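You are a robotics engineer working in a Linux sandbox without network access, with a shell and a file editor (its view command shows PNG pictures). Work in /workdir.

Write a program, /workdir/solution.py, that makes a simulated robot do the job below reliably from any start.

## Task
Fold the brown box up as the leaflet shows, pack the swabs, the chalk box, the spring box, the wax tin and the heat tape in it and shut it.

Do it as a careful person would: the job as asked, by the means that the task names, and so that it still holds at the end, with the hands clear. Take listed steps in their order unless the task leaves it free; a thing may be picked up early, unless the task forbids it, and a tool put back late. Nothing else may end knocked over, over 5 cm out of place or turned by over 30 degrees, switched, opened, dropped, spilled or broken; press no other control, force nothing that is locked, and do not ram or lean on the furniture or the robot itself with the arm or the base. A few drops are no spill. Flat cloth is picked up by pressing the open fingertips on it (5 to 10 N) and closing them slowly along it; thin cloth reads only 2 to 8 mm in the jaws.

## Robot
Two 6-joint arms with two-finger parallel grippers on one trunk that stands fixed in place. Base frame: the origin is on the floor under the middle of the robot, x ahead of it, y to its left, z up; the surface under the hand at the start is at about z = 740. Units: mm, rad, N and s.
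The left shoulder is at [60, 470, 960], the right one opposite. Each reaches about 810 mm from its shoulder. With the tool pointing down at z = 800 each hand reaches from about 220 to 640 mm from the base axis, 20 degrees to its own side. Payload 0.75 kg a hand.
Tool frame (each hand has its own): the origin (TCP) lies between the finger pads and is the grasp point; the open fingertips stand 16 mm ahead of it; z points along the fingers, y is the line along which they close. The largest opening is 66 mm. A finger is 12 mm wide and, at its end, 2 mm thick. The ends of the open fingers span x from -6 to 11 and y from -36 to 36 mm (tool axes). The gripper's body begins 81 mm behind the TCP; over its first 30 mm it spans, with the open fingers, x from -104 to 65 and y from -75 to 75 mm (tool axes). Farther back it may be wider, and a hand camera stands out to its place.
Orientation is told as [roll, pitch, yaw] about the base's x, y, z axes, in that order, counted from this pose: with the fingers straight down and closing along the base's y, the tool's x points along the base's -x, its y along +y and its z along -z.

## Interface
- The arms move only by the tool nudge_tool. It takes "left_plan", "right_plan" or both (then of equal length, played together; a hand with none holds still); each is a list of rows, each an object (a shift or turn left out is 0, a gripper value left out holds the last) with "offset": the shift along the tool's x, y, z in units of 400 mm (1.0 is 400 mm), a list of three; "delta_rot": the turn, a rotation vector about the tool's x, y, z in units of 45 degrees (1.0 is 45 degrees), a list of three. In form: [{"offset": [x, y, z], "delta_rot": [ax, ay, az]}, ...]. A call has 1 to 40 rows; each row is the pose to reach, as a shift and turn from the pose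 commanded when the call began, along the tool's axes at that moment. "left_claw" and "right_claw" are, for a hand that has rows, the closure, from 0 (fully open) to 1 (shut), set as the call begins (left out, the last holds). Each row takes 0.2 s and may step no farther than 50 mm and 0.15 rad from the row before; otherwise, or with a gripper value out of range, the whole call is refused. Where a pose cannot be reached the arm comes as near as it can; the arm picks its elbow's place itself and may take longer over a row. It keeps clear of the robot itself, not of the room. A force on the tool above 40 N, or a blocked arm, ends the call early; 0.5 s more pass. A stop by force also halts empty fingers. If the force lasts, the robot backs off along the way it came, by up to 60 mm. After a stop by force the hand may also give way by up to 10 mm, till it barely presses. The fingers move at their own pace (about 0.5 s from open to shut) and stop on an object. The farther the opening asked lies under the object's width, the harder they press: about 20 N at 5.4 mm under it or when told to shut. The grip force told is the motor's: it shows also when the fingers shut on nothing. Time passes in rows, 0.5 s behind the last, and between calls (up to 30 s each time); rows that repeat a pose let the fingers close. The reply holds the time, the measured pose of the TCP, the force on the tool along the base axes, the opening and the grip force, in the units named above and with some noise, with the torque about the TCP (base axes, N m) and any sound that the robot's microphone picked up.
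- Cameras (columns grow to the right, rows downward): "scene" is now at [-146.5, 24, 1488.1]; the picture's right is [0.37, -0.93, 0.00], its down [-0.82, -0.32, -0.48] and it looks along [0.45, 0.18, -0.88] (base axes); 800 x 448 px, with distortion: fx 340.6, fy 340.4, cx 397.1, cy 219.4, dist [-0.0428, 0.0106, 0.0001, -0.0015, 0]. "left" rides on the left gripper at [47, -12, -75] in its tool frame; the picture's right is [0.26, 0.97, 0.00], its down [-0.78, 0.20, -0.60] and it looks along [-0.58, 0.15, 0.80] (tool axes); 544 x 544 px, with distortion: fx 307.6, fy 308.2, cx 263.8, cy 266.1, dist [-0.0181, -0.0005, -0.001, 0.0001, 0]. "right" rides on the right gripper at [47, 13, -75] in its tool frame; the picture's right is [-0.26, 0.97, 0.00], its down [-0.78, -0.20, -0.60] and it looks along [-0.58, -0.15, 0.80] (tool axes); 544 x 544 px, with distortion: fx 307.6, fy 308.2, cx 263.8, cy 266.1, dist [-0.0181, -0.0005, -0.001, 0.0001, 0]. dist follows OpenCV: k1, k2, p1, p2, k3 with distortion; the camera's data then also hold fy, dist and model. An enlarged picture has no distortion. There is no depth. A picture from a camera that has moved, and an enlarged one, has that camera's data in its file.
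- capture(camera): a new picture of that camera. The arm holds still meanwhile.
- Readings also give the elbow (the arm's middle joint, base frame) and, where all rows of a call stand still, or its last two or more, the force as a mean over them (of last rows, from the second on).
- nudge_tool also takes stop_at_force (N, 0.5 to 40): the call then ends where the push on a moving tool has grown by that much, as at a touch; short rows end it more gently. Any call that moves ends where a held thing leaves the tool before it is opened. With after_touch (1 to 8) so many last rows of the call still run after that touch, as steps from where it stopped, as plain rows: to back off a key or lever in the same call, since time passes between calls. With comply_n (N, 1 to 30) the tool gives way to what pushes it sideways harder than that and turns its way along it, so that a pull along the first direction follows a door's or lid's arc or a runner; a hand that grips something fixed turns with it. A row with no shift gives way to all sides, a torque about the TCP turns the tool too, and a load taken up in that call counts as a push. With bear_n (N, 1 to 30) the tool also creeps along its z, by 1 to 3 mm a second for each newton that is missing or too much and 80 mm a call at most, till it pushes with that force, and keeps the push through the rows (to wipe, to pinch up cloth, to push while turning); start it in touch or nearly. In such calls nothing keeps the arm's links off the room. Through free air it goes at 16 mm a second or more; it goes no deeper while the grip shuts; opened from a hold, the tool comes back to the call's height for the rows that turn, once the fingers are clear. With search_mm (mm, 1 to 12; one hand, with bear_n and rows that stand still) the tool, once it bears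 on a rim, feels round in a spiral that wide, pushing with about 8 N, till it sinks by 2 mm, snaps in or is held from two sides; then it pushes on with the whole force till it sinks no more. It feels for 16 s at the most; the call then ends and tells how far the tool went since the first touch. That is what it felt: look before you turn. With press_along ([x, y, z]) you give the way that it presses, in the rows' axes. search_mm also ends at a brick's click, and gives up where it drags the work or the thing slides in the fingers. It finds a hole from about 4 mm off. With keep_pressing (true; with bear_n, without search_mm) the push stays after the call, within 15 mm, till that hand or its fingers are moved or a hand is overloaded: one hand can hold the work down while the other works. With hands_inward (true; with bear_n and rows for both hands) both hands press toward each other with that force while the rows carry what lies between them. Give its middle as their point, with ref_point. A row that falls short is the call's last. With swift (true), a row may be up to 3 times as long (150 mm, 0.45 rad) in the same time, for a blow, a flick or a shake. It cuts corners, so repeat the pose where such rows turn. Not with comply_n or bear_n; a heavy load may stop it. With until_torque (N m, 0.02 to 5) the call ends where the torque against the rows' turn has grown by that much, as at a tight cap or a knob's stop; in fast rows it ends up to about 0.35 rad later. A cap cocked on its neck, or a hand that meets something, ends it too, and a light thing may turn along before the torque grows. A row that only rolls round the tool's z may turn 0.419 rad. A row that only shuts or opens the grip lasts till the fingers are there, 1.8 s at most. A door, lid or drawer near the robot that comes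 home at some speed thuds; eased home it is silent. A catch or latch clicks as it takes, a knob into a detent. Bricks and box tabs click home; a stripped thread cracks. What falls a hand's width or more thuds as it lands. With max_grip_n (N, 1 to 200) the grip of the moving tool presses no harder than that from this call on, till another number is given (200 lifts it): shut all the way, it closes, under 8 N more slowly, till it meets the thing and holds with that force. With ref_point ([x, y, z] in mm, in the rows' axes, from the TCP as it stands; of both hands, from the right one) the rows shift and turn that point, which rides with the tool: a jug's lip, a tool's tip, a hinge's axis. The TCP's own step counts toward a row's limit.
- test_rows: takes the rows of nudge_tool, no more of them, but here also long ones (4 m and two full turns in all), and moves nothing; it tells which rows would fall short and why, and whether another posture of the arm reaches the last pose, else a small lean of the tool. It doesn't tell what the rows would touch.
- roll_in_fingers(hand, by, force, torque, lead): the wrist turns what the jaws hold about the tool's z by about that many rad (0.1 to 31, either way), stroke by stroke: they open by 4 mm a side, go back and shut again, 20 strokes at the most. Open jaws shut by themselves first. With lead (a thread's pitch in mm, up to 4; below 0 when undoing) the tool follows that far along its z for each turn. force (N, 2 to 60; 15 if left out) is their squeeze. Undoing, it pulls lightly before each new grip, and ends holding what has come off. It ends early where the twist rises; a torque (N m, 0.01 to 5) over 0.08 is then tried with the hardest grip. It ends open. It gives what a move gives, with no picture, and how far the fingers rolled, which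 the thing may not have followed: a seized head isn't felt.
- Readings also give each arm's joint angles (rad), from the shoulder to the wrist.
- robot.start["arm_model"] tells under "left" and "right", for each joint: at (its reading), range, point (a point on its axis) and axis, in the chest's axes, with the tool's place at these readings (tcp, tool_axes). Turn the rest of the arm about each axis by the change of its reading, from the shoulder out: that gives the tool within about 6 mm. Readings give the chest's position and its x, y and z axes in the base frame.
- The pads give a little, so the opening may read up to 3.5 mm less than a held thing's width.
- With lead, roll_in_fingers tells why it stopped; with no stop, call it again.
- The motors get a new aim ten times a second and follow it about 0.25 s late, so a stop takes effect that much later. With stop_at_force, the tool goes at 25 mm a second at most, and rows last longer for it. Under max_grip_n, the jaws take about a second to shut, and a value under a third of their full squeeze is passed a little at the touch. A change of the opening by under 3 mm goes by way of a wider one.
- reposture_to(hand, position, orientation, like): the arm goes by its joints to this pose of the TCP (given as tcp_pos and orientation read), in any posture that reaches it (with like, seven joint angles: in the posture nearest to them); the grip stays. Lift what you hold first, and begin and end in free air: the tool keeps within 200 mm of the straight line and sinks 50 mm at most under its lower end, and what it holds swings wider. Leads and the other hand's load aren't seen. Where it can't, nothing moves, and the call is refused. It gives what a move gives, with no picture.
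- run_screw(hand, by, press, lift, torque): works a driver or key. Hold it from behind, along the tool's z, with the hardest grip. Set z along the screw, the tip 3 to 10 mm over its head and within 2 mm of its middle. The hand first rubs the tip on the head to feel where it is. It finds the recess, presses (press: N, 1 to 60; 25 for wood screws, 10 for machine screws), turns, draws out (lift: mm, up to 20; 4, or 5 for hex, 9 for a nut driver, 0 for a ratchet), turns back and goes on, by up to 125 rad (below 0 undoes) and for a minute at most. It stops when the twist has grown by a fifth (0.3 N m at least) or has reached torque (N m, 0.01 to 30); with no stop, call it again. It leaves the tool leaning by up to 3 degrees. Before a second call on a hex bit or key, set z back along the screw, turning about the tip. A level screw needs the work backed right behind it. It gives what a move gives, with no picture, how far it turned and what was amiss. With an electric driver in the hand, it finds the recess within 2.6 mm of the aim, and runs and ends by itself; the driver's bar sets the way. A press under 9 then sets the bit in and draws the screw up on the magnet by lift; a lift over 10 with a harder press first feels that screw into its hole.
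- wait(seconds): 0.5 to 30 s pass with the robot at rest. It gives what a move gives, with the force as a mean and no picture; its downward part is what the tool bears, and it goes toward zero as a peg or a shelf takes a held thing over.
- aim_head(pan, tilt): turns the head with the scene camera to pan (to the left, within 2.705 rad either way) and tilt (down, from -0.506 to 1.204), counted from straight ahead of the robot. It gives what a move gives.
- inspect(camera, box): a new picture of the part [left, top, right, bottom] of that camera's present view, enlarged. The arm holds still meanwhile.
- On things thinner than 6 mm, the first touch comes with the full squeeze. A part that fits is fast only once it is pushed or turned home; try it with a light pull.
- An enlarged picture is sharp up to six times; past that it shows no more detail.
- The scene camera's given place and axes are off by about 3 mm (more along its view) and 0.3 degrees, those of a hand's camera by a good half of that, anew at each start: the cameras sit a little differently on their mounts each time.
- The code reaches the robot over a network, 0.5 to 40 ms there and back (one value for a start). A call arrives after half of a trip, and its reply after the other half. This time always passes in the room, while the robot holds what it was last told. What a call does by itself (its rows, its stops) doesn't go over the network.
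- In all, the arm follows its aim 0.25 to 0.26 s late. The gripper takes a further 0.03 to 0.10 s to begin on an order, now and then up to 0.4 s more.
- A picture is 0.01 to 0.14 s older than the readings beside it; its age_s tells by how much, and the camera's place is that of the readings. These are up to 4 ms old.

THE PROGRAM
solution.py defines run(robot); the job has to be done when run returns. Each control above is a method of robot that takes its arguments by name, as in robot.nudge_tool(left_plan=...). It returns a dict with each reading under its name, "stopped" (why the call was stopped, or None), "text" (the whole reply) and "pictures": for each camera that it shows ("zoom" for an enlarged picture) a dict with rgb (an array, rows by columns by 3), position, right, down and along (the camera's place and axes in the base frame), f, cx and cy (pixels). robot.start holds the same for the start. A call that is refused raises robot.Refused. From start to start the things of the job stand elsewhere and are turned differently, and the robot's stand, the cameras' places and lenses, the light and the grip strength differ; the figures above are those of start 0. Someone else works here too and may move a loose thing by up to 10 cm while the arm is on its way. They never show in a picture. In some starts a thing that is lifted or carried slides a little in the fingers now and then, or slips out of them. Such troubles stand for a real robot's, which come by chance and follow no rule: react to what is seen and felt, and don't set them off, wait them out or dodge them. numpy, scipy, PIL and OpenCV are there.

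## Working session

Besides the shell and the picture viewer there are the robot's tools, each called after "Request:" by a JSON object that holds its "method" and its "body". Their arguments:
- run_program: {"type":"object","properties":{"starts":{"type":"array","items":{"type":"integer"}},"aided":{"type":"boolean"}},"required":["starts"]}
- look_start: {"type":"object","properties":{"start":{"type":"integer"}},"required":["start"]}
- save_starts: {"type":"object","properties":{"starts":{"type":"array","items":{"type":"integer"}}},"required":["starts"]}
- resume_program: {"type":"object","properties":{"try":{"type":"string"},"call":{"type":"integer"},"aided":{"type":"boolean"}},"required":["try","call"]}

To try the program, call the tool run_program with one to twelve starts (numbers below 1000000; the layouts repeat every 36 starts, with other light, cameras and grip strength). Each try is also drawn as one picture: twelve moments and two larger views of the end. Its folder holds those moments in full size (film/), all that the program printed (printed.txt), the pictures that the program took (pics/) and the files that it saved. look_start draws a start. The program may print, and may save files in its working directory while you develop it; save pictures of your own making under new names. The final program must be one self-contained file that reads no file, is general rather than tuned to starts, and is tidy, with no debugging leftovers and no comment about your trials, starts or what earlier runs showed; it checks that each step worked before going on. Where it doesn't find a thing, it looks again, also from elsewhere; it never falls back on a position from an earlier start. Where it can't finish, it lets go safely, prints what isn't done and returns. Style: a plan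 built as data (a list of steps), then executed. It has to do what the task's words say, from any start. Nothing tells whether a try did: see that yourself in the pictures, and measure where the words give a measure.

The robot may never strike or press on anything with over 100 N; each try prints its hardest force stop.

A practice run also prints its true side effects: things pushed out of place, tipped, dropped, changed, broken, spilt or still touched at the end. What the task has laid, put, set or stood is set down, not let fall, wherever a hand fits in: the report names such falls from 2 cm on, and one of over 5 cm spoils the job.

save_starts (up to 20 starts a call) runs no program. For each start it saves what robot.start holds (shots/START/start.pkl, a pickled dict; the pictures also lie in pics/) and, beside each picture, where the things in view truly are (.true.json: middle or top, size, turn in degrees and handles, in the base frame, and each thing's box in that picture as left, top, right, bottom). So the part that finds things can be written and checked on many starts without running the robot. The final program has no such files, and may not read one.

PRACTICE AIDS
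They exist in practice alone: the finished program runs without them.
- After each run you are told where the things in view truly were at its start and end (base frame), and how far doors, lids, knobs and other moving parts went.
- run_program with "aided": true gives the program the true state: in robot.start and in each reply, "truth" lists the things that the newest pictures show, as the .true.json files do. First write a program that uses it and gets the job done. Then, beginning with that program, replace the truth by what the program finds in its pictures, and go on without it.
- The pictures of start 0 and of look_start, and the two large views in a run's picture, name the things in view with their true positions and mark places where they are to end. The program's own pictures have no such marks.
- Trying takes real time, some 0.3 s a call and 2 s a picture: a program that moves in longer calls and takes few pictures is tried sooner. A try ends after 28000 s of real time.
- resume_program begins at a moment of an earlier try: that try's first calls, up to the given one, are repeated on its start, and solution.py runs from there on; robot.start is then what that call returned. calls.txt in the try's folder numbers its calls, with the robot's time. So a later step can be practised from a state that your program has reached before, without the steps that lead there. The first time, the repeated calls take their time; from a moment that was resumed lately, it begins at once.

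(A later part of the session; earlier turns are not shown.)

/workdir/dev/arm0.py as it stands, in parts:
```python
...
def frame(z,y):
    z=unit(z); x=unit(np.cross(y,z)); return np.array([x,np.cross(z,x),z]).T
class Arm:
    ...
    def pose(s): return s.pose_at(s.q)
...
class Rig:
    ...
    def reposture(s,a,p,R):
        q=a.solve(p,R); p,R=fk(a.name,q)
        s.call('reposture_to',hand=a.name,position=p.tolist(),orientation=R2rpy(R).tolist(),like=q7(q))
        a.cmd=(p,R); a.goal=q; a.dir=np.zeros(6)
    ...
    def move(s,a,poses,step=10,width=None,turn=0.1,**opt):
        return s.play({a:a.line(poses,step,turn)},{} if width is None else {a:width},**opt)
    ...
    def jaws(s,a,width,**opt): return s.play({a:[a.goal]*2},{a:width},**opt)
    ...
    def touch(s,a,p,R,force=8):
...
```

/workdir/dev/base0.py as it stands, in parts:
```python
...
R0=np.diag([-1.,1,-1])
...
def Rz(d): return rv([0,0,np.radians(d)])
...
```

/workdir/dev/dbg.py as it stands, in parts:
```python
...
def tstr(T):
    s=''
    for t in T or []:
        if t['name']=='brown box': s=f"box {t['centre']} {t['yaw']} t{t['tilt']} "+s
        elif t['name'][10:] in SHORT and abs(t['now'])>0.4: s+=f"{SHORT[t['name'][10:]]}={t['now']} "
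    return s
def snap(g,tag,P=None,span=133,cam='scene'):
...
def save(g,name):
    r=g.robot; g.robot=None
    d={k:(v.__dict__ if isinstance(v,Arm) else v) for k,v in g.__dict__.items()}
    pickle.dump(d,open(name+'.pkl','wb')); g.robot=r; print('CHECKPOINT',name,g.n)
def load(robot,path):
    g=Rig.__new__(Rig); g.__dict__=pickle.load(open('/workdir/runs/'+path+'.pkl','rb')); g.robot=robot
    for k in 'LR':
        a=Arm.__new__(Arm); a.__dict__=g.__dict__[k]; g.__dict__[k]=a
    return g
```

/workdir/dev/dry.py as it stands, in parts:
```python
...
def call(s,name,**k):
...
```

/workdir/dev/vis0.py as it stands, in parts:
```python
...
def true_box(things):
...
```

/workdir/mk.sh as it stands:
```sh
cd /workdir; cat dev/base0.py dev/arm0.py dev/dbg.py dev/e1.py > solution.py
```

```bash
cd /workdir && cat > dev/e1.py <<'EOF'
def run(robot):
    g=Rig(robot); L,R=g.L,g.R
    R.off=np.radians([0.48,0.36,-0.54,-2.34,1.69,-1.74])
    Bp,BR=true_box(robot.start['truth']); g.B=(Bp,BR); W=lambda *p:Bp+BR@np.array(p,float); Bf=lambda p:BR.T@(p-Bp)
    def st(a,tag=''): print(g.n,tag,Bf(a.pose[0]).round(1),tstr(g.last['truth'])[4:])
    g.call('aim_head',pan=-0.35,tilt=0.9); g.cam=g.call('capture',camera='scene')['pictures']['scene']
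    g.reposture(R,W(40,-40,60),R0); g.jaws(R,50)
    t=np.radians(39); RL=BR@frame([0,-np.sin(t),-np.cos(t)],[0,1,0])
    g.reposture(L,W(-10,215,80),RL); g.move(L,[(W(-10,212,20),RL)],20,width=0); dz=g.touch(L,W(-10,212,0),RL,4); st(L,dz)
    save(g,'a')
    for y in (200,195,190,185):
        g.move(L,[(W(-10,y,dz),RL)],2.5); st(L,y)
    snap(g,'free',W(0,180,20),70)
    g.touch(R,W(40,-40,3),R0,15); st(R)
    save(g,'b')
    for y in (182,179,176,170,160):
        g.move(L,[(W(-10,y,dz),RL)],2.5); st(L,y)
        snap(g,f'y{y}',W(0,180,20),70)
    save(g,'c')
EOF
sh mk.sh;python3 dev/dry.py 23 2>&1 | tail -3
```

```text
dry ok
```

Request:
{"method": "run_program", "body": {"starts": [23], "aided": true}}

```text
start 23: the program ran to its end; ended at 32 s after 39 calls; force stops 0; side effects: kit box is still touched; kit box inner is still touched; picture: runs/017_start23/film.png
truly, at the start (base frame, mm): brown box middle [437.0, -215.0, 741.0], turned -172.0 degrees; swabs middle [480.0, 182.0, 750.0], turned 115.0 degrees; brown box inside top [438.0, -217.0, 743.0], turned -172.0 degrees; chalk box middle [384.0, 276.0, 749.0], turned -116.0 degrees; spring box middle [562.0, 44.0, 750.0], turned -142.0 degrees; wax tin middle [440.0, 73.0, 750.0], turned 112.0 degrees; heat tape middle [288.0, 33.0, 749.0], turned 78.0 degrees; brown box right front ear middle [290.0, -113.0, 741.0], turned to -0.0 degrees (shut 90.0, open 0.0); brown box front wall middle [420.0, -96.0, 741.0], turned to -0.0 degrees (shut 90.0, open 0.0); brown box wall top middle [416.0, -69.0, 741.0], turned to -0.0 degrees (shut 90.0, open 0.0); brown box right side middle [308.0, -234.0, 741.0], turned to 0.0 degrees (shut 90.0, open 0.0); brown box inner wall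 middle [412.0, -42.0, 741.0], turned to 0.0 degrees (shut 90.0, open 0.0); brown box left front ear middle [549.0, -75.0, 741.0], turned to -0.0 degrees (shut 90.0, open 0.0); brown box right back ear middle [326.0, -353.0, 741.0], turned to 0.0 degrees (shut 90.0, open 0.0); brown box back wall middle [455.0, -335.0, 741.0], turned to -0.0 degrees (shut 90.0, open 0.0); brown box left side middle [567.0, -196.0, 741.0], turned to 0.0 degrees (shut 90.0, open 0.0)
truly, at the end (base frame, mm): brown box middle [448.0, -239.0, 741.0], turned -168.0 degrees; swabs middle [480.0, 182.0, 750.0], turned 115.0 degrees; brown box inside top [448.0, -241.0, 743.0], turned -168.0 degrees; chalk box middle [384.0, 276.0, 749.0], turned -116.0 degrees; spring box middle [562.0, 44.0, 750.0], turned -142.0 degrees; wax tin middle [440.0, 73.0, 750.0], turned 112.0 degrees; heat tape middle [288.0, 33.0, 749.0], turned 78.0 degrees; brown box inner wall middle [412.0, -68.0, 742.0], turned to -0.0 degrees (shut 90.0, open 0.0); brown box wall top middle [417.0, -94.0, 742.0], turned to -0.0 degrees (shut 90.0, open 0.0); brown box front wall middle [423.0, -121.0, 742.0], turned to 0.1 degrees (shut 90.0, open 0.0); brown box left side middle [576.0, -213.0, 742.0], turned to 0.3 degrees (shut 90.0, open 0.0); brown box back wall middle [473.0, -358.0, 741.0], turned to 0.0 degrees (shut 90.0, open 0.0); brown box left back ear middle [600.0, -330.0, 742.0], turned to 0.1 degrees (shut 90.0, open 0.0); brown box left front ear middle [550.0, -93.0, 742.0], turned to 0.2 degrees (shut 90.0, open 0.0); brown box right front ear middle [295.0, -147.0, 742.0], turned to 0.2 degrees (shut 90.0, open 0.0); brown box right side middle [320.0, -266.0, 742.0], turned to 0.2 degrees (shut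 90.0, open 0.0)
truly, parts that move: brown box right front ear turns from 90 (shut) to 0 (open) degrees: -0 at the start, -0 to 0.2 on the way, 0.2 at the end; brown box front wall turns from 90 (shut) to 0 (open) degrees: -0 at the start, -0 to 0.1 on the way, 0.1 at the end; brown box wall top turns from 90 (shut) to 0 (open) degrees: -0 at the start, -0 to -0 on the way, -0 at the end; brown box right side turns from 90 (shut) to 0 (open) degrees: 0 at the start, 0 to 0.2 on the way, 0.2 at the end; brown box inner wall turns from 90 (shut) to 0 (open) degrees: 0 at the start, 0 to 0 on the way, -0 at the end; brown box left front ear turns from 90 (shut) to 0 (open) degrees: -0 at the start, -0 to 0.2 on the way, 0.2 at the end; brown box right back ear turns from 90 (shut) to 0 (open) degrees: 0 at the start, 0 to 0 on the way, 0 at the end; brown box back wall turns from 90 (shut) to 0 (open) degrees: -0 at the start, -0 to -0 on the way, 0 at the end
15 0.8945620270524159 [ -9.8 210.6   0.9] [437.0, -215.0, 741.0] -172.0 t0 
CHECKPOINT a 15
16 200 [ -6.  203.6   1.8] [437.0, -215.0, 741.0] -172.0 t0 
17 195 [ -4.3 199.6   1.5] [438.0, -215.0, 741.0] -172.0 t0 
18 190 [ -3.6 195.2   1.1] [438.0, -219.0, 741.0] -172.0 t0 
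19 185 [ -2.6 191.3   1. ] [439.0, -223.0, 741.0] -172.0 t0 
20 18.4 free box [439.0, -223.0, 742.0] -172.0 t0 
29  [ 42.3 -39.5   2.8] [441.0, -224.0, 741.0] -171.0 t0 
CHECKPOINT b 29
30 182 [  2.1 188.3   1.6] [441.0, -225.0, 741.0] -171.0 t0 
31 27.8 y182 box [441.0, -225.0, 741.0] -171.0 t0 
32 179 [  3.5 186.9   2.1] [442.0, -226.0, 741.0] -171.0 t0 
33 28.8 y179 box [442.0, -226.0, 741.0] -171.0 t0 
34 176 [  5.4 184.3   1.7] [443.0, -229.0, 741.0] -170.0 t0 
35 29.7 y176 box [443.0, -229.0, 741.0] -170.0 t0 
36 170 [  8.4 181.3   1.4] [444.0, -232.0, 741.0] -170.0 t0 
37 30.8 y170 box [444.0, -232.0, 741.0] -170.0 t0 
38 160 [ 14.4 173.9   1.1] [448.0, -239.0, 741.0] -168.0 t0 
39 32.2 y160 box [448.0, -239.0, 741.0] -168.0 t0 
CHECKPOINT c 39
```

```bash
cd /workdir; ls; ls dev runs; cat mk.sh; wc -l dev/*.py
```

```text
dev
mk.sh
pics
runs
shots
solution.py
start0
dev:
__pycache__
arm0.py
base0.py
dbg.py
dry.py
e1.py
plot.py
rect.png
showlog.py
vis0.py

runs:
003_start2
004_start2
005_start2
006_start13
006_start2
006_start23
007_start2
008_start23
009_start23
010_start23
011_start23
012_start23
013_start23
014_start23
015_start23
016_start23
017_start23
cd /workdir; cat dev/base0.py dev/arm0.py dev/dbg.py dev/e1.py > solution.py
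   98 dev/arm0.py
   65 dev/base0.py
   29 dev/dbg.py
   20 dev/dry.py
   19 dev/e1.py
   14 dev/plot.py
    9 dev/showlog.py
   42 dev/vis0.py
  296 total
```

```bash
cd /workdir; cat dev/base0.py dev/arm0.py
```

```text
import numpy as np, pickle, cv2, time
from scipy.spatial.transform import Rotation as Rot
np.set_printoptions(precision=2, suppress=True, linewidth=200)
R0=np.diag([-1.,1,-1])
def rpy2R(o): return Rot.from_euler('xyz',o).as_matrix()@R0
def R2rpy(R): return Rot.from_matrix(R@R0).as_euler('xyz')
def rv(v): return Rot.from_rotvec(v).as_matrix()
def Rx(d): return rv([np.radians(d),0,0])
def Ry(d): return rv([0,np.radians(d),0])
def Rz(d): return rv([0,0,np.radians(d)])
def logR(R): return Rot.from_matrix(R).as_rotvec()
def unit(v): v=np.array(v,float); return v/np.linalg.norm(v)
SH={'left':np.array([60,470,960.]),'right':np.array([60,-470,960.])}
SG={'left':-1,'right':1}
UP=np.array([60.,0,300]); LF=300.; LT=199.7
LO=np.array([-3.054,-1.815,0.035,-3.054,-1.8326,-3.054]); HI=np.array([3.054,1.2217,3.1067,3.054,2.199,3.054])
def q6(q7): return np.array(q7)[[0,1,3,4,5,6]]
def q7(q): return [float(v) for v in (q[0],q[1],0,q[2],q[3],q[4],q[5])]
def _rz(a): c,s=np.cos(a),np.sin(a); return np.array([[c,-s,0],[s,c,0],[0,0,1]])
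def _ry(a): c,s=np.cos(a),np.sin(a); return np.array([[c,0,s],[0,1,0],[-s,0,c]])
def chain(hand,q):
    s=SG[hand]; p=SH[hand].copy(); P=[];A=[];RR=[]
    R=_rz(s*q[0]); P.append(p);A.append(s*R[:,2]);RR.append(R)
    R=R@_ry(q[1]); P.append(p);A.append(R[:,1]);RR.append(R)
    p=p+R@UP
    R=R@_ry(q[2]); P.append(p);A.append(R[:,1]);RR.append(R)
    p=p+R[:,2]*LF
    R=R@_rz(s*q[3]); P.append(p);A.append(s*R[:,2]);RR.append(R)
    R=R@_ry(q[4]); P.append(p);A.append(R[:,1]);RR.append(R)
    R=R@_rz(s*q[5]); P.append(p);A.append(s*R[:,2]);RR.append(R)
    return p+R[:,2]*LT,R,np.array(P),np.array(A),RR
def fk(hand,q): return chain(hand,q)[:2]
def jac(hand,q):
    p,R,P,A,_=chain(hand,q)
    return np.vstack([np.cross(A,p-P).T,A.T])
def ik_all(hand,p,R):
    s=SG[hand]; w=p-R[:,2]*LT-SH[hand]
    a=np.arctan2(w[1],w[0]); r=np.hypot(w[0],w[1]); d=np.linalg.norm(w); L1=np.linalg.norm(UP)
    if d>L1+LF-0.5: return []
    b=np.arctan2(r,w[2])-np.arccos((L1*L1+d*d-LF*LF)/(2*L1*d))
    e=np.pi-np.arccos((L1*L1+LF*LF-d*d)/(2*L1*LF)); o=np.arctan2(UP[0],UP[2])
    M=(_rz(a)@_ry(b+e)).T@R
    out=[]
    for f in (1,-1):
        q=np.array([s*a,b-o,e+o,s*np.arctan2(f*M[1,2],f*M[0,2]),f*np.arccos(np.clip(M[2,2],-1,1)),s*np.arctan2(f*M[2,1],-f*M[2,0])])
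        if np.all(q>=LO) and np.all(q<=HI): out.append(q)
    return out
def camR(c): return np.array([c['right'],c['down'],c['along']]).T
def project(c,P):
    v=(np.asarray(P,float)-c['position'])@camR(c)
    x=v[...,0]/v[...,2]; y=v[...,1]/v[...,2]
    if c.get('dist') is not None:
        k1,k2,p1,p2,k3=c['dist']; r=x*x+y*y; g=1+k1*r+k2*r*r+k3*r**3
        x,y=x*g+2*p1*x*y+p2*(r+2*x*x),y*g+p1*(r+2*y*y)+2*p2*x*y
    return np.stack([c['f']*x+c['cx'],c.get('fy',c['f'])*y+c['cy']],-1)
HALF=[(0,196.7),(41,196.7),(43,199.7),(75,199.7),(77,196.7),(101,196.7),(104,144.6),(108,144.6),(108,100),(106.5,96),(110,93.7),(110,152.5),(143,152.5),(153,133),(153,93.7),(154.7,93.7),
 (154.7,-93.7),(153,-93.7),(153,-129),(143,-149),(110,-149),(110,-93.7),(106.5,-96),(106.5,-145),(103,-145),(103,-151),(110,-153),(120,-160),(130,-171.5),(136,-181.5),(142,-195),(142,-305.5),(103,-321),(103,-327.5),(97.5,-327.5),(86,-367),(0,-367)]
OUT=np.array(HALF+[(-x,y) for x,y in HALF[-2:0:-1]],float)
MASS=[(1,(20.7,0,226.5),0.79),(2,(0,0,105.7),0.32),(3,(0,0,-48.7),0.41),(4,(0,0,46.7),0.115),(5,(-20,0,110),0.6)]
def gtorque(hand,q):
    p,R,P,A,RR=chain(hand,q); t=np.zeros(6)
    for k,c,m in MASS:
        x=P[k]+RR[k]@np.array(c,float)
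        t[:k+1]+=(np.cross(x-P[:k+1],[0,0,-9.81e-3*m])*A[:k+1]).sum(1)
    return t
TIP=np.array([2.5,0,15.3]); GIVE=np.radians([0.44,0.22,0.22,0.44,0.44,1.1])
SAG=np.radians([0,0.175,0.14,0.6,0.7,0.5]); FR0=np.radians([0.15,0.25,0.22,0.2,0.26,0.25]); FRG=np.radians([0,0.09,0.1,0,0,0])
def frame(z,y):
    z=unit(z); x=unit(np.cross(y,z)); return np.array([x,np.cross(z,x),z]).T
class Arm:
    def __init__(s,name,r):
        s.name=name; s.push=np.zeros(3); s.at=np.zeros(3); s.off=np.zeros(6); s.dir=np.zeros(6); s.bias=np.zeros((2,6)); s.read(r); s.cmd=s.tcp; s.goal=s.q.copy()
    def read(s,r):
        s.tcp=(np.array(r[s.name+'_tcp_pos']),rpy2R(r[s.name+'_orientation'])); s.q=q6(r[s.name+'_joint angles'])
        s.force=np.array(r[s.name+'_force']); s.width=r[s.name+'_width']
    def pose_at(s,q):
        p,R=fk(s.name,q+s.off); return p+R@TIP,R
    @property
    def pose(s): return s.pose_at(s.q)
    @property
    def aim(s): return s.pose_at(s.goal)
    def solve(s,p,R,near=None):
        c=ik_all(s.name,np.asarray(p)-R@TIP,R)
        if not c: raise ValueError(f'{s.name} cannot reach {p} {R[:,2]} {R[:,1]}')
        if near is None: return c[0]-s.off
        return min(c,key=lambda q:np.abs(q-s.off-near).sum())-s.off
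    def line(s,poses,step,turn=0.1):
        out=[];q=s.goal;p0,Ra=s.aim
        for p,R in poses:
            p=np.asarray(p,float);w=logR(Ra.T@R);n=int(max(1,np.ceil(np.linalg.norm(p-p0)/step),np.ceil(np.linalg.norm(w)/turn)))
            for k in range(1,n+1):
                q2=s.solve(p0+(p-p0)*k/n,Ra@rv(w*k/n),q)
                if np.abs(q2-q).max()>1: raise ValueError(f'flip {q} {q2}')
                q=q2; out.append(q)
            p0,Ra=p,R
        return out
    def swing(s,q):
        ps=[fk(s.name,s.goal+(q-s.goal)*t) for t in np.linspace(0,1,11)]
        n=10*max(max(np.linalg.norm(b[0]-a[0])/35,np.linalg.norm(logR(a[1].T@b[1]))/0.12) for a,b in zip(ps,ps[1:]))
        n=int(np.ceil(max(n,np.abs(q-s.goal).max()/0.16,1)))
        return [s.goal+(q-s.goal)*k/n for k in range(1,n+1)]
    def command(s,q):
        s.dir=np.clip(s.dir+(q-s.goal)/np.radians(0.06),-1,1); s.goal=q
        g=gtorque(s.name,q); w=(1+s.dir)/2
        s.qc=q-SAG*g+s.dir*(FR0+FRG*abs(g))+w*s.bias[1]+(1-w)*s.bias[0]
        if s.push.any():
            r=fk(s.name,q)[1]@(TIP+s.at); s.qc=s.qc+GIVE*(jac(s.name,q).T@np.r_[s.push,np.cross(r,s.push)])/1000
        return fk(s.name,s.qc)
    def rows(s,qs):
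        p0,Ra=s.cmd; out=[]
        for q in qs:
            s.cmd=p,R=s.command(q)
            out.append({'offset':(Ra.T@(p-p0)/400).tolist(),'delta_rot':(logR(Ra.T@R)/(np.pi/4)).tolist()})
        return out
    def learn(s,gain):
        e=s.goal-s.q
        for j in range(6):
            if abs(s.dir[j])>0.99 and abs(e[j])<0.02: s.bias[int(s.dir[j]>0),j]+=gain*e[j]
class Rig:
    def __init__(s,robot):
        s.robot=robot; s.L=Arm('left',robot.start); s.R=Arm('right',robot.start); s.n=0; s.last=robot.start; s.log=[]
    def call(s,name,**k):
        r=getattr(s.robot,name)(**k); s.n+=1
        if 'time_s' in r and 'left_tcp_pos' in r:
            s.L.read(r); s.R.read(r); s.last={a:b for a,b in r.items() if a!='pictures'}
            s.log.append((s.n,r['time_s'],[(a.q,a.goal,getattr(a,'qc',a.goal),a.dir.copy(),a.force,a.width) for a in (s.L,s.R)]))
            ex=[l for l in r['text'].split('\n') if 'sound' in l or 'heard' in l or 'short' in l or 'click' in l]
            if r['stopped'] or ex: print('!!',s.n,r['stopped'],ex)
        return r
    def reposture(s,a,p,R):
        q=a.solve(p,R); p,R=fk(a.name,q)
        s.call('reposture_to',hand=a.name,position=p.tolist(),orientation=R2rpy(R).tolist(),like=q7(q))
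        a.cmd=(p,R); a.goal=q; a.dir=np.zeros(6)
    def play(s,paths,claws={},**opt):
        n=max(len(v) for v in paths.values())
        paths={a:list(v)+[v[-1]]*(n-len(v)) for a,v in paths.items()}
        for i in range(0,n,24):
            k={a.name+'_plan':a.rows(v[i:i+24]) for a,v in paths.items()}
            if i==0: k.update({a.name+'_claw':float(np.clip(1-w/66,0,1)) for a,w in claws.items()})
            r=s.call('nudge_tool',**k,**opt)
            if r['stopped']:
                for a in paths: a.cmd=a.tcp; a.goal=a.q.copy(); a.dir*=0
                return False
        return True
    def move(s,a,poses,step=10,width=None,turn=0.1,**opt):
        return s.play({a:a.line(poses,step,turn)},{} if width is None else {a:width},**opt)
    def travel(s,a,p,R,width=None):
        return s.play({a:a.swing(a.solve(p,R))},{} if width is None else {a:width})
    def jaws(s,a,width,**opt): return s.play({a:[a.goal]*2},{a:width},**opt)
    def settle(s,a,tol=0.8,tries=4):
        for _ in range(tries):
            if np.linalg.norm(a.pose[0]-a.aim[0])<tol: break
            a.learn(0.8); e=a.goal-a.q; m=abs(e)>np.radians(0.07); a.dir[m]=np.sign(e[m])
            s.play({a:[a.goal]})
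        return np.linalg.norm(a.pose[0]-a.aim[0])
    def touch(s,a,p,R,force=8):
        up=np.array([0,0,1.]); p=np.asarray(p,float)
        s.move(a,[(p+up*5,R)],5); s.settle(a)
        for k in range(1,9):
            s.move(a,[(p+up*(5-2.5*k),R)],3)
            if a.pose[0][2]-a.aim[0][2]>2: break
        z=a.pose[0][2]; a.goal=a.solve(np.r_[p[:2],z],R,a.goal); a.push=-up*force; s.play({a:[a.goal]})
        return z-p[2]
```

```bash
cd /workdir; cat dev/dbg.py dev/e1.py dev/vis0.py dev/dry.py
```

```text
import sys; sys.path.insert(0,'/workdir/dev')
from vis0 import true_box
SHORT={'right side':'RS','left side':'LS','front wall':'FW','back wall':'BW','wall top':'WT','inner wall':'IW','right front ear':'RF','left front ear':'LF','right back ear':'RB','left back ear':'LB','lid':'lid','lid flap':'flap','right lid wing':'RW','left lid wing':'LW'}
SNAPS=[]
def tstr(T):
    s=''
    for t in T or []:
        if t['name']=='brown box': s=f"box {t['centre']} {t['yaw']} t{t['tilt']} "+s
        elif t['name'][10:] in SHORT and abs(t['now'])>0.4: s+=f"{SHORT[t['name'][10:]]}={t['now']} "
    return s
def snap(g,tag,P=None,span=133,cam='scene'):
    if cam=='scene':
        u,v=project(g.cam,P); u=np.clip(u,span/2,799-span/2); v=np.clip(v,span*.28,447-span*.28)
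        r=g.call('inspect',camera='scene',box=[int(u-span/2),int(v-span*.28),int(u+span/2),int(v+span*.28)]); im=r['pictures']['zoom']['rgb']
    else:
        r=g.call('capture',camera=cam); im=np.zeros((448,800,3),np.uint8); im[:,128:672]=r['pictures'][cam]['rgb'][:448]
    im=cv2.resize(im,(533,299),interpolation=cv2.INTER_AREA); cv2.putText(im,tag,(4,14),0,.5,(255,0,0),1,cv2.LINE_AA); SNAPS.append(im)
    g.truth=r.get('truth'); print(g.n,g.last['time_s'],tag,tstr(g.truth))
    k=(len(SNAPS)-1)//9; S=SNAPS[k*9:]; S=S+[im*0]*(-len(S)%3)
    cv2.imwrite(f'snaps{k}.jpg',np.vstack([np.hstack(S[i:i+3]) for i in range(0,len(S),3)])[...,::-1])
def save(g,name):
    r=g.robot; g.robot=None
    d={k:(v.__dict__ if isinstance(v,Arm) else v) for k,v in g.__dict__.items()}
    pickle.dump(d,open(name+'.pkl','wb')); g.robot=r; print('CHECKPOINT',name,g.n)
def load(robot,path):
    g=Rig.__new__(Rig); g.__dict__=pickle.load(open('/workdir/runs/'+path+'.pkl','rb')); g.robot=robot
    for k in 'LR':
        a=Arm.__new__(Arm); a.__dict__=g.__dict__[k]; g.__dict__[k]=a
    return g
def run(robot):
    g=Rig(robot); L,R=g.L,g.R
    R.off=np.radians([0.48,0.36,-0.54,-2.34,1.69,-1.74])
    Bp,BR=true_box(robot.start['truth']); g.B=(Bp,BR); W=lambda *p:Bp+BR@np.array(p,float); Bf=lambda p:BR.T@(p-Bp)
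    def st(a,tag=''): print(g.n,tag,Bf(a.pose[0]).round(1),tstr(g.last['truth'])[4:])
    g.call('aim_head',pan=-0.35,tilt=0.9); g.cam=g.call('capture',camera='scene')['pictures']['scene']
    g.reposture(R,W(40,-40,60),R0); g.jaws(R,50)
    t=np.radians(39); RL=BR@frame([0,-np.sin(t),-np.cos(t)],[0,1,0])
    g.reposture(L,W(-10,215,80),RL); g.move(L,[(W(-10,212,20),RL)],20,width=0); dz=g.touch(L,W(-10,212,0),RL,4); st(L,dz)
    save(g,'a')
    for y in (200,195,190,185):
        g.move(L,[(W(-10,y,dz),RL)],2.5); st(L,y)
    snap(g,'free',W(0,180,20),70)
    g.touch(R,W(40,-40,3),R0,15); st(R)
    save(g,'b')
    for y in (182,179,176,170,160):
        g.move(L,[(W(-10,y,dz),RL)],2.5); st(L,y)
        snap(g,f'y{y}',W(0,180,20),70)
    save(g,'c')
from base0 import *
from scipy.optimize import least_squares
from scipy.ndimage import map_coordinates
PIV={'right side':((-130.7,0),(-106.5,0)),'left side':((130.7,0),(106.5,0)),'front wall':((0,120.7),(0,96.6)),'back wall':((0,-120.8),(0,-96.6)),'wall top':((0,148.1),(0,144.6)),'inner wall':((0,174.9),(0,151.4)),
 'right front ear':((-130.6,122.5),(-131.3,93.2)),'left front ear':((130.6,122.5),(131.3,93.2)),'right back ear':((-130.6,-120.1),(-131.3,-93.2)),'lid':((0,-236.5),(0,-144.8))}
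def true_box(things):
    A=[];B=[]
    for t in things:
        n=t['name'][10:]
        if t['name']=='brown box': A.append((0,0));B.append(t['centre'][:2])
        elif n in PIV: A+=PIV[n];B+=[t['centre'][:2],t['pivot'][:2]]
    A=np.array(A);B=np.array(B);a=A-A.mean(0);b=B-B.mean(0)
    th=np.arctan2((a[:,0]*b[:,1]-a[:,1]*b[:,0]).sum(),(a*b).sum()); R=Rz(np.degrees(th))
    return np.r_[B.mean(0)-R[:2,:2]@A.mean(0),740],R
def rays(c,uv):
    K=np.array([[c['f'],0,c['cx']],[0,c.get('fy',c['f']),c['cy']],[0,0,1]])
    p=cv2.undistortPoints(np.asarray(uv,np.float64).reshape(-1,1,2),K,np.array(c.get('dist',np.zeros(5)),float)).reshape(-1,2)
    return np.c_[p,np.ones(len(p))]
SS=4
def _sdf():
    m=np.zeros((500*SS,760*SS),np.uint8)
    f=lambda P:np.round(np.c_[(P[:,1]+460)*SS,(P[:,0]+250)*SS]*16).astype(np.int32)
    cv2.fillPoly(m,[f(OUT)],1,shift=4)
    for s in(1,-1): cv2.fillPoly(m,[f(np.array([(40.7*s,87),(77.3*s,87),(77.3*s,91.7),(40.7*s,91.7)]))],0,shift=4)
    return cv2.GaussianBlur((cv2.distanceTransform(1-m,cv2.DIST_L2,0)-cv2.distanceTransform(m,cv2.DIST_L2,0)+m-0.5)/SS,(0,0),1)
SDF=_sdf()
def sdf(P): return map_coordinates(SDF,[(P[:,0]+250)*SS,(P[:,1]+460)*SS],order=1,mode='nearest')
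def card_edges(c):
    im=cv2.GaussianBlur(c['rgb'].astype(np.float32),(0,0),0.8)
    k=im[...,0]-im[...,2]; v=im.mean(-1)
    ch=k/(v+10)
    card=ch>0.25
    lo=np.median(k[(~card)&(v>80)]) if ((~card)&(v>80)).any() else 0
    kk=cv2.GaussianBlur(k*card,(0,0),10)/(cv2.GaussianBlur(card.astype(np.float32),(0,0),10)+1e-4)
    m=(k>(np.maximum(kk,30)+lo)/2).astype(np.uint8)
    n,lab,st,_=cv2.connectedComponentsWithStats(cv2.morphologyEx(((ch>0.3)&(ch<0.8)&(v>65)).astype(np.uint8),cv2.MORPH_OPEN,np.ones((3,3))))
    near=cv2.dilate((lab==1+np.argmax(st[1:,4])).astype(np.uint8),np.ones((7,7)))
    dark=cv2.morphologyEx((v<65).astype(np.uint8),cv2.MORPH_OPEN,np.ones((7,7)))
    dark=cv2.dilate(dark,np.ones((17,17)))|(1-near)
    e=np.vstack([np.argwhere(m[1:]!=m[:-1])+[.5,0],np.argwhere(m[:,1:]!=m[:,:-1])+[0,.5]])
    e=e[dark[e[:,0].astype(int),e[:,1].astype(int)]==0]
    return e[:,::-1]
"""Kinematic dry run of solution.py: catches Python errors and unreachable poses."""
import sys,os,json,pickle,numpy as np,io,contextlib
sys.path.insert(0,'/workdir/dev'); os.makedirs('/tmp/dry',exist_ok=True); os.chdir('/tmp/dry')
G={'__name__':'sol'}; exec(compile(open('/workdir/solution.py').read(),'solution.py','exec'),G)
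import base0
st=int(sys.argv[1]); S=pickle.load(open(f'/workdir/shots/{st}/start.pkl','rb')); S['truth']=json.load(open(f'/workdir/shots/{st}/pics/000_scene.true.json'))['things']
HULL=np.array([(x,y,z) for x in(-33,33) for y in(-75,75) for z in(-82,-108)]+[(x,y,z) for x in(-104,) for y in(-25,25) for z in(-97,-125)]+[(62,y,-80) for y in(-20,20)]+[(x,y,z) for x in(-30,30) for y in(-30,30) for z in(-140,-180,-220)],float)
def call(s,name,**k):
    s.n+=1; r=dict(S); r['pictures']=dict(S['pictures'],zoom=S['pictures']['scene']); s.last=S
    for a in (s.L,s.R):
        a.q=a.goal.copy()
        if a.name+'_claw' in k: a.width=66*(1-k[a.name+'_claw'])
        p,R=base0.fk(a.name,a.q+a.off); H=p+HULL@R.T
        if H[:,2].min()<744: print('DRY table',s.n,a.name,H[:,2].min(),file=sys.stderr)
        if ((H[:,0]<192)&(H[:,2]<845)).any(): print('DRY plate',s.n,a.name,file=sys.stderr)
    return r
G['Rig'].call=call
class Rb: start=S; Refused=RuntimeError
with contextlib.redirect_stdout(io.StringIO()): G['run'](Rb)
print('dry ok')
```

View /workdir/runs/017_start23/snaps0.jpg

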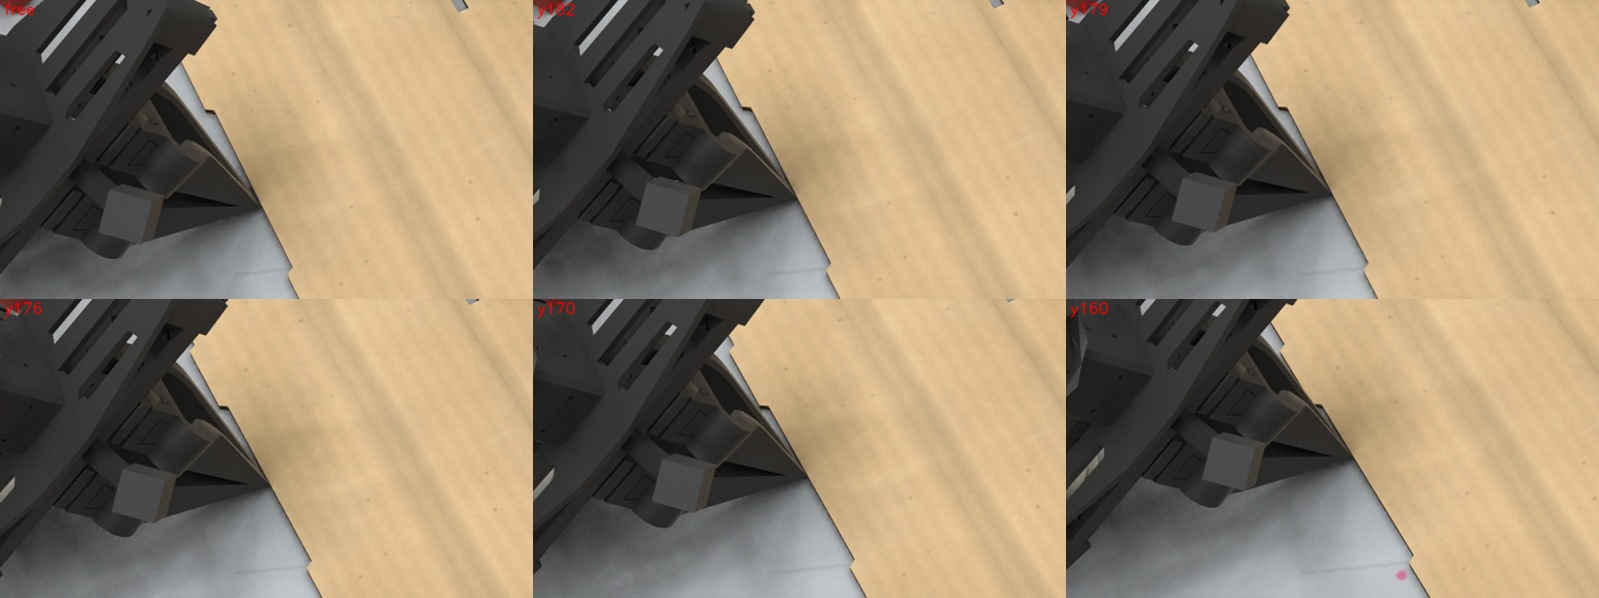

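View /workdir/start0/pics/000_scene.png

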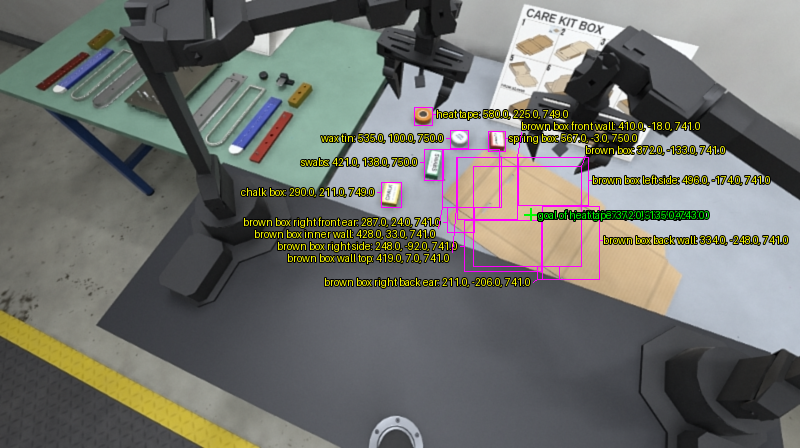

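```bash
cd /workdir; ls pics runs/017_start23 runs/017_start23/* | head -80; python3 -c "
import json
d=json.load(open('shots/23/pics/000_scene.true.json'))
for t in d['things']: print(t)
print([k for k in d if k!='things'])
"
```

```text
runs/017_start23/a.pkl
runs/017_start23/b.pkl
runs/017_start23/c.pkl
runs/017_start23/calls.txt
runs/017_start23/film.png
runs/017_start23/printed.txt
runs/017_start23/snaps0.jpg
runs/017_start23/solution.py

pics:

runs/017_start23:
a.pkl
b.pkl
c.pkl
calls.txt
film
film.png
pics
printed.txt
snaps0.jpg
solution.py

runs/017_start23/film:
00_0s.png
01_1s.png
02_1s.png
03_7s.png
04_12s.png
05_12s.png
06_17s.png
07_17s.png
08_23s.png
09_28s.png
10_28s.png
11_32s.png

runs/017_start23/pics:
000_left.json
000_left.png
000_right.json
000_right.png
000_scene.json
000_scene.png
002_scene.json
002_scene.png
023_zoom.json
023_zoom.png
036_zoom.json
036_zoom.png
038_zoom.json
038_zoom.png
040_zoom.json
040_zoom.png
042_zoom.json
042_zoom.png
044_zoom.json
044_zoom.png
{'name': 'brown box', 'centre': [437.0, -215.0, 741.0], 'size': [213.0, 193.0, 3.0], 'yaw': -172.0, 'tilt': 0, 'foot_top_z': [740.0, 743.0], 'box': [446, 143, 525, 206]}
{'name': 'swabs', 'centre': [480.0, 182.0, 750.0], 'size': [85.0, 34.0, 20.0], 'yaw': 115.0, 'tilt': 0, 'foot_top_z': [740.0, 760.0], 'box': [337, 142, 367, 162]}
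{'name': 'brown box inside', 'top': [438.0, -217.0, 743.0], 'size': [186.0, 156.0], 'yaw': -172.0}
{'name': 'chalk box', 'centre': [384.0, 276.0, 749.0], 'size': [62.0, 40.0, 18.0], 'yaw': -116.0, 'tilt': 0, 'foot_top_z': [740.0, 758.0], 'box': [303, 166, 329, 188]}
{'name': 'spring box', 'centre': [562.0, 44.0, 750.0], 'size': [55.0, 40.0, 20.0], 'yaw': -142.0, 'tilt': 0, 'foot_top_z': [740.0, 760.0], 'box': [389, 125, 409, 145]}
{'name': 'wax tin', 'centre': [440.0, 73.0, 750.0], 'size': [50.0, 50.0, 20.0], 'yaw': 112.0, 'tilt': 0, 'foot_top_z': [740.0, 760.0], 'box': [378, 156, 395, 173]}
{'name': 'heat tape', 'centre': [288.0, 33.0, 749.0], 'size': [52.0, 52.0, 19.0], 'yaw': 78.0, 'tilt': 0, 'foot_top_z': [740.0, 759.0], 'box': [388, 200, 407, 219]}
{'name': 'brown box right front ear', 'centre': [290.0, -113.0, 741.0], 'handles': [[291.0, -90.0, 741.0]], 'moves': 'turns', 'axis': [0.99, 0.15, 0.0], 'pivot': [294.0, -142.0, 741.0], 'now': -0.0, 'shut_open': [90.0, 0.0], 'box': [438, 207, 462, 221]}
{'name': 'brown box front wall', 'centre': [420.0, -96.0, 741.0], 'moves': 'turns', 'axis': [0.99, 0.15, 0.0], 'pivot': [423.0, -120.0, 741.0], 'now': -0.0, 'shut_open': [90.0, 0.0], 'box': [430, 147, 458, 207]}
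{'name': 'brown box wall top', 'centre': [416.0, -69.0, 741.0], 'moves': 'turns', 'axis': [0.99, 0.15, 0.0], 'pivot': [416.0, -72.0, 741.0], 'now': -0.0, 'shut_open': [90.0, 0.0], 'box': [429, 148, 441, 207]}
{'name': 'brown box right side', 'centre': [308.0, -234.0, 741.0], 'moves': 'turns', 'axis': [-0.15, 0.99, 0.0], 'pivot': [332.0, -231.0, 741.0], 'now': 0.0, 'shut_open': [90.0, 0.0], 'box': [459, 201, 529, 221]}
{'name': 'brown box inner wall', 'centre': [412.0, -42.0, 741.0], 'handles': [[409.0, -27.0, 741.0]], 'moves': 'turns', 'axis': [0.99, 0.15, 0.0], 'pivot': [415.0, -65.0, 741.0], 'now': 0.0, 'shut_open': [90.0, 0.0], 'box': [414, 148, 438, 207]}
{'name': 'brown box left front ear', 'centre': [549.0, -75.0, 741.0], 'handles': [[536.0, -54.0, 741.0]], 'moves': 'turns', 'axis': [0.99, 0.15, 0.0], 'pivot': [554.0, -104.0, 741.0], 'now': -0.0, 'shut_open': [90.0, 0.0], 'box': [426, 136, 447, 148]}
{'name': 'brown box right back ear', 'centre': [326.0, -353.0, 741.0], 'handles': [[333.0, -373.0, 741.0]], 'moves': 'turns', 'axis': [-0.99, -0.15, 0.0], 'pivot': [321.0, -327.0, 741.0], 'now': 0.0, 'shut_open': [90.0, 0.0], 'box': [524, 201, 547, 215]}
{'name': 'brown box back wall', 'centre': [455.0, -335.0, 741.0], 'moves': 'turns', 'axis': [-0.99, -0.15, 0.0], 'pivot': [452.0, -311.0, 741.0], 'now': -0.0, 'shut_open': [90.0, 0.0], 'box': [506, 143, 542, 202]}
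{'name': 'brown box left side', 'centre': [567.0, -196.0, 741.0], 'moves': 'turns', 'axis': [0.15, -0.99, 0.0], 'pivot': [543.0, -199.0, 741.0], 'now': 0.0, 'shut_open': [90.0, 0.0], 'box': [445, 132, 505, 147]}
['time_s']
```

```bash
cd /workdir; sed -i 's/return p+R@TIP,R/return p+R@(TIP+s.at),R/; s/np.asarray(p)-R@TIP,R/np.asarray(p)-R@(TIP+s.at),R/' dev/arm0.py
cat > dev/e1.py <<'E'
def run(robot):
    g=Rig(robot); L,R=g.L,g.R
    R.off=np.radians([0.48,0.36,-0.54,-2.34,1.69,-1.74])
    Bp,BR=true_box(robot.start['truth']); g.B=(Bp,BR); W=lambda *p:Bp+BR@np.array(p,float); Bf=lambda p:BR.T@(p-Bp)
    def st(a,tag=''): print(g.n,tag,Bf(a.pose[0]).round(1),tstr(g.last['truth'])[4:])
    g.call('aim_head',pan=-0.35,tilt=0.9); g.cam=g.call('capture',camera='scene')['pictures']['scene']
    RR=BR@Rz(-90)@R0
    g.reposture(R,W(0,-30,60),RR); g.jaws(R,60); g.touch(R,W(0,-30,3),RR,15); st(R)
    L.at=np.array([0,33,0.])
    t=np.radians(58); RL=BR@frame([0,-np.sin(t),-np.cos(t)],[0,1,0])
    g.reposture(L,W(-55,212,80),RL); g.move(L,[(W(-55,212,20),RL)],20); dz=g.touch(L,W(-55,212,0),RL,8); st(L,dz)
    snap(g,'down',W(-55,200,20),70)
    save(g,'a')
    for y in (204,200,196,192,188,184,178,170):
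        g.move(L,[(W(-55,y,dz),RL)],2.5); st(L,y)
        snap(g,f'y{y}',W(-55,200,10),50)
    save(g,'b')
E
sh mk.sh; python3 dev/dry.py 23
```

```text
dry okDRY table 24 left 743.4431243713211
DRY table 25 left 740.9431243713209
DRY table 26 left 740.9431243713209
DRY table 27 left 740.9431243713209
DRY table 28 left 740.943124371321
DRY table 29 left 740.943124371321
DRY table 30 left 740.943124371321
DRY table 31 left 740.943124371321
DRY table 32 left 740.9431243713209
DRY table 33 left 740.9431243713209
DRY table 34 left 740.943124371321
DRY table 35 left 740.943124371321
DRY table 36 left 740.9431243713209
DRY table 37 left 740.9431243713209
DRY table 38 left 740.9431243713209
DRY table 39 left 740.9431243713209
DRY table 40 left 740.943124371321
DRY table 41 left 740.943124371321
DRY table 42 left 740.9431243713211
DRY table 43 left 740.9431243713211
```

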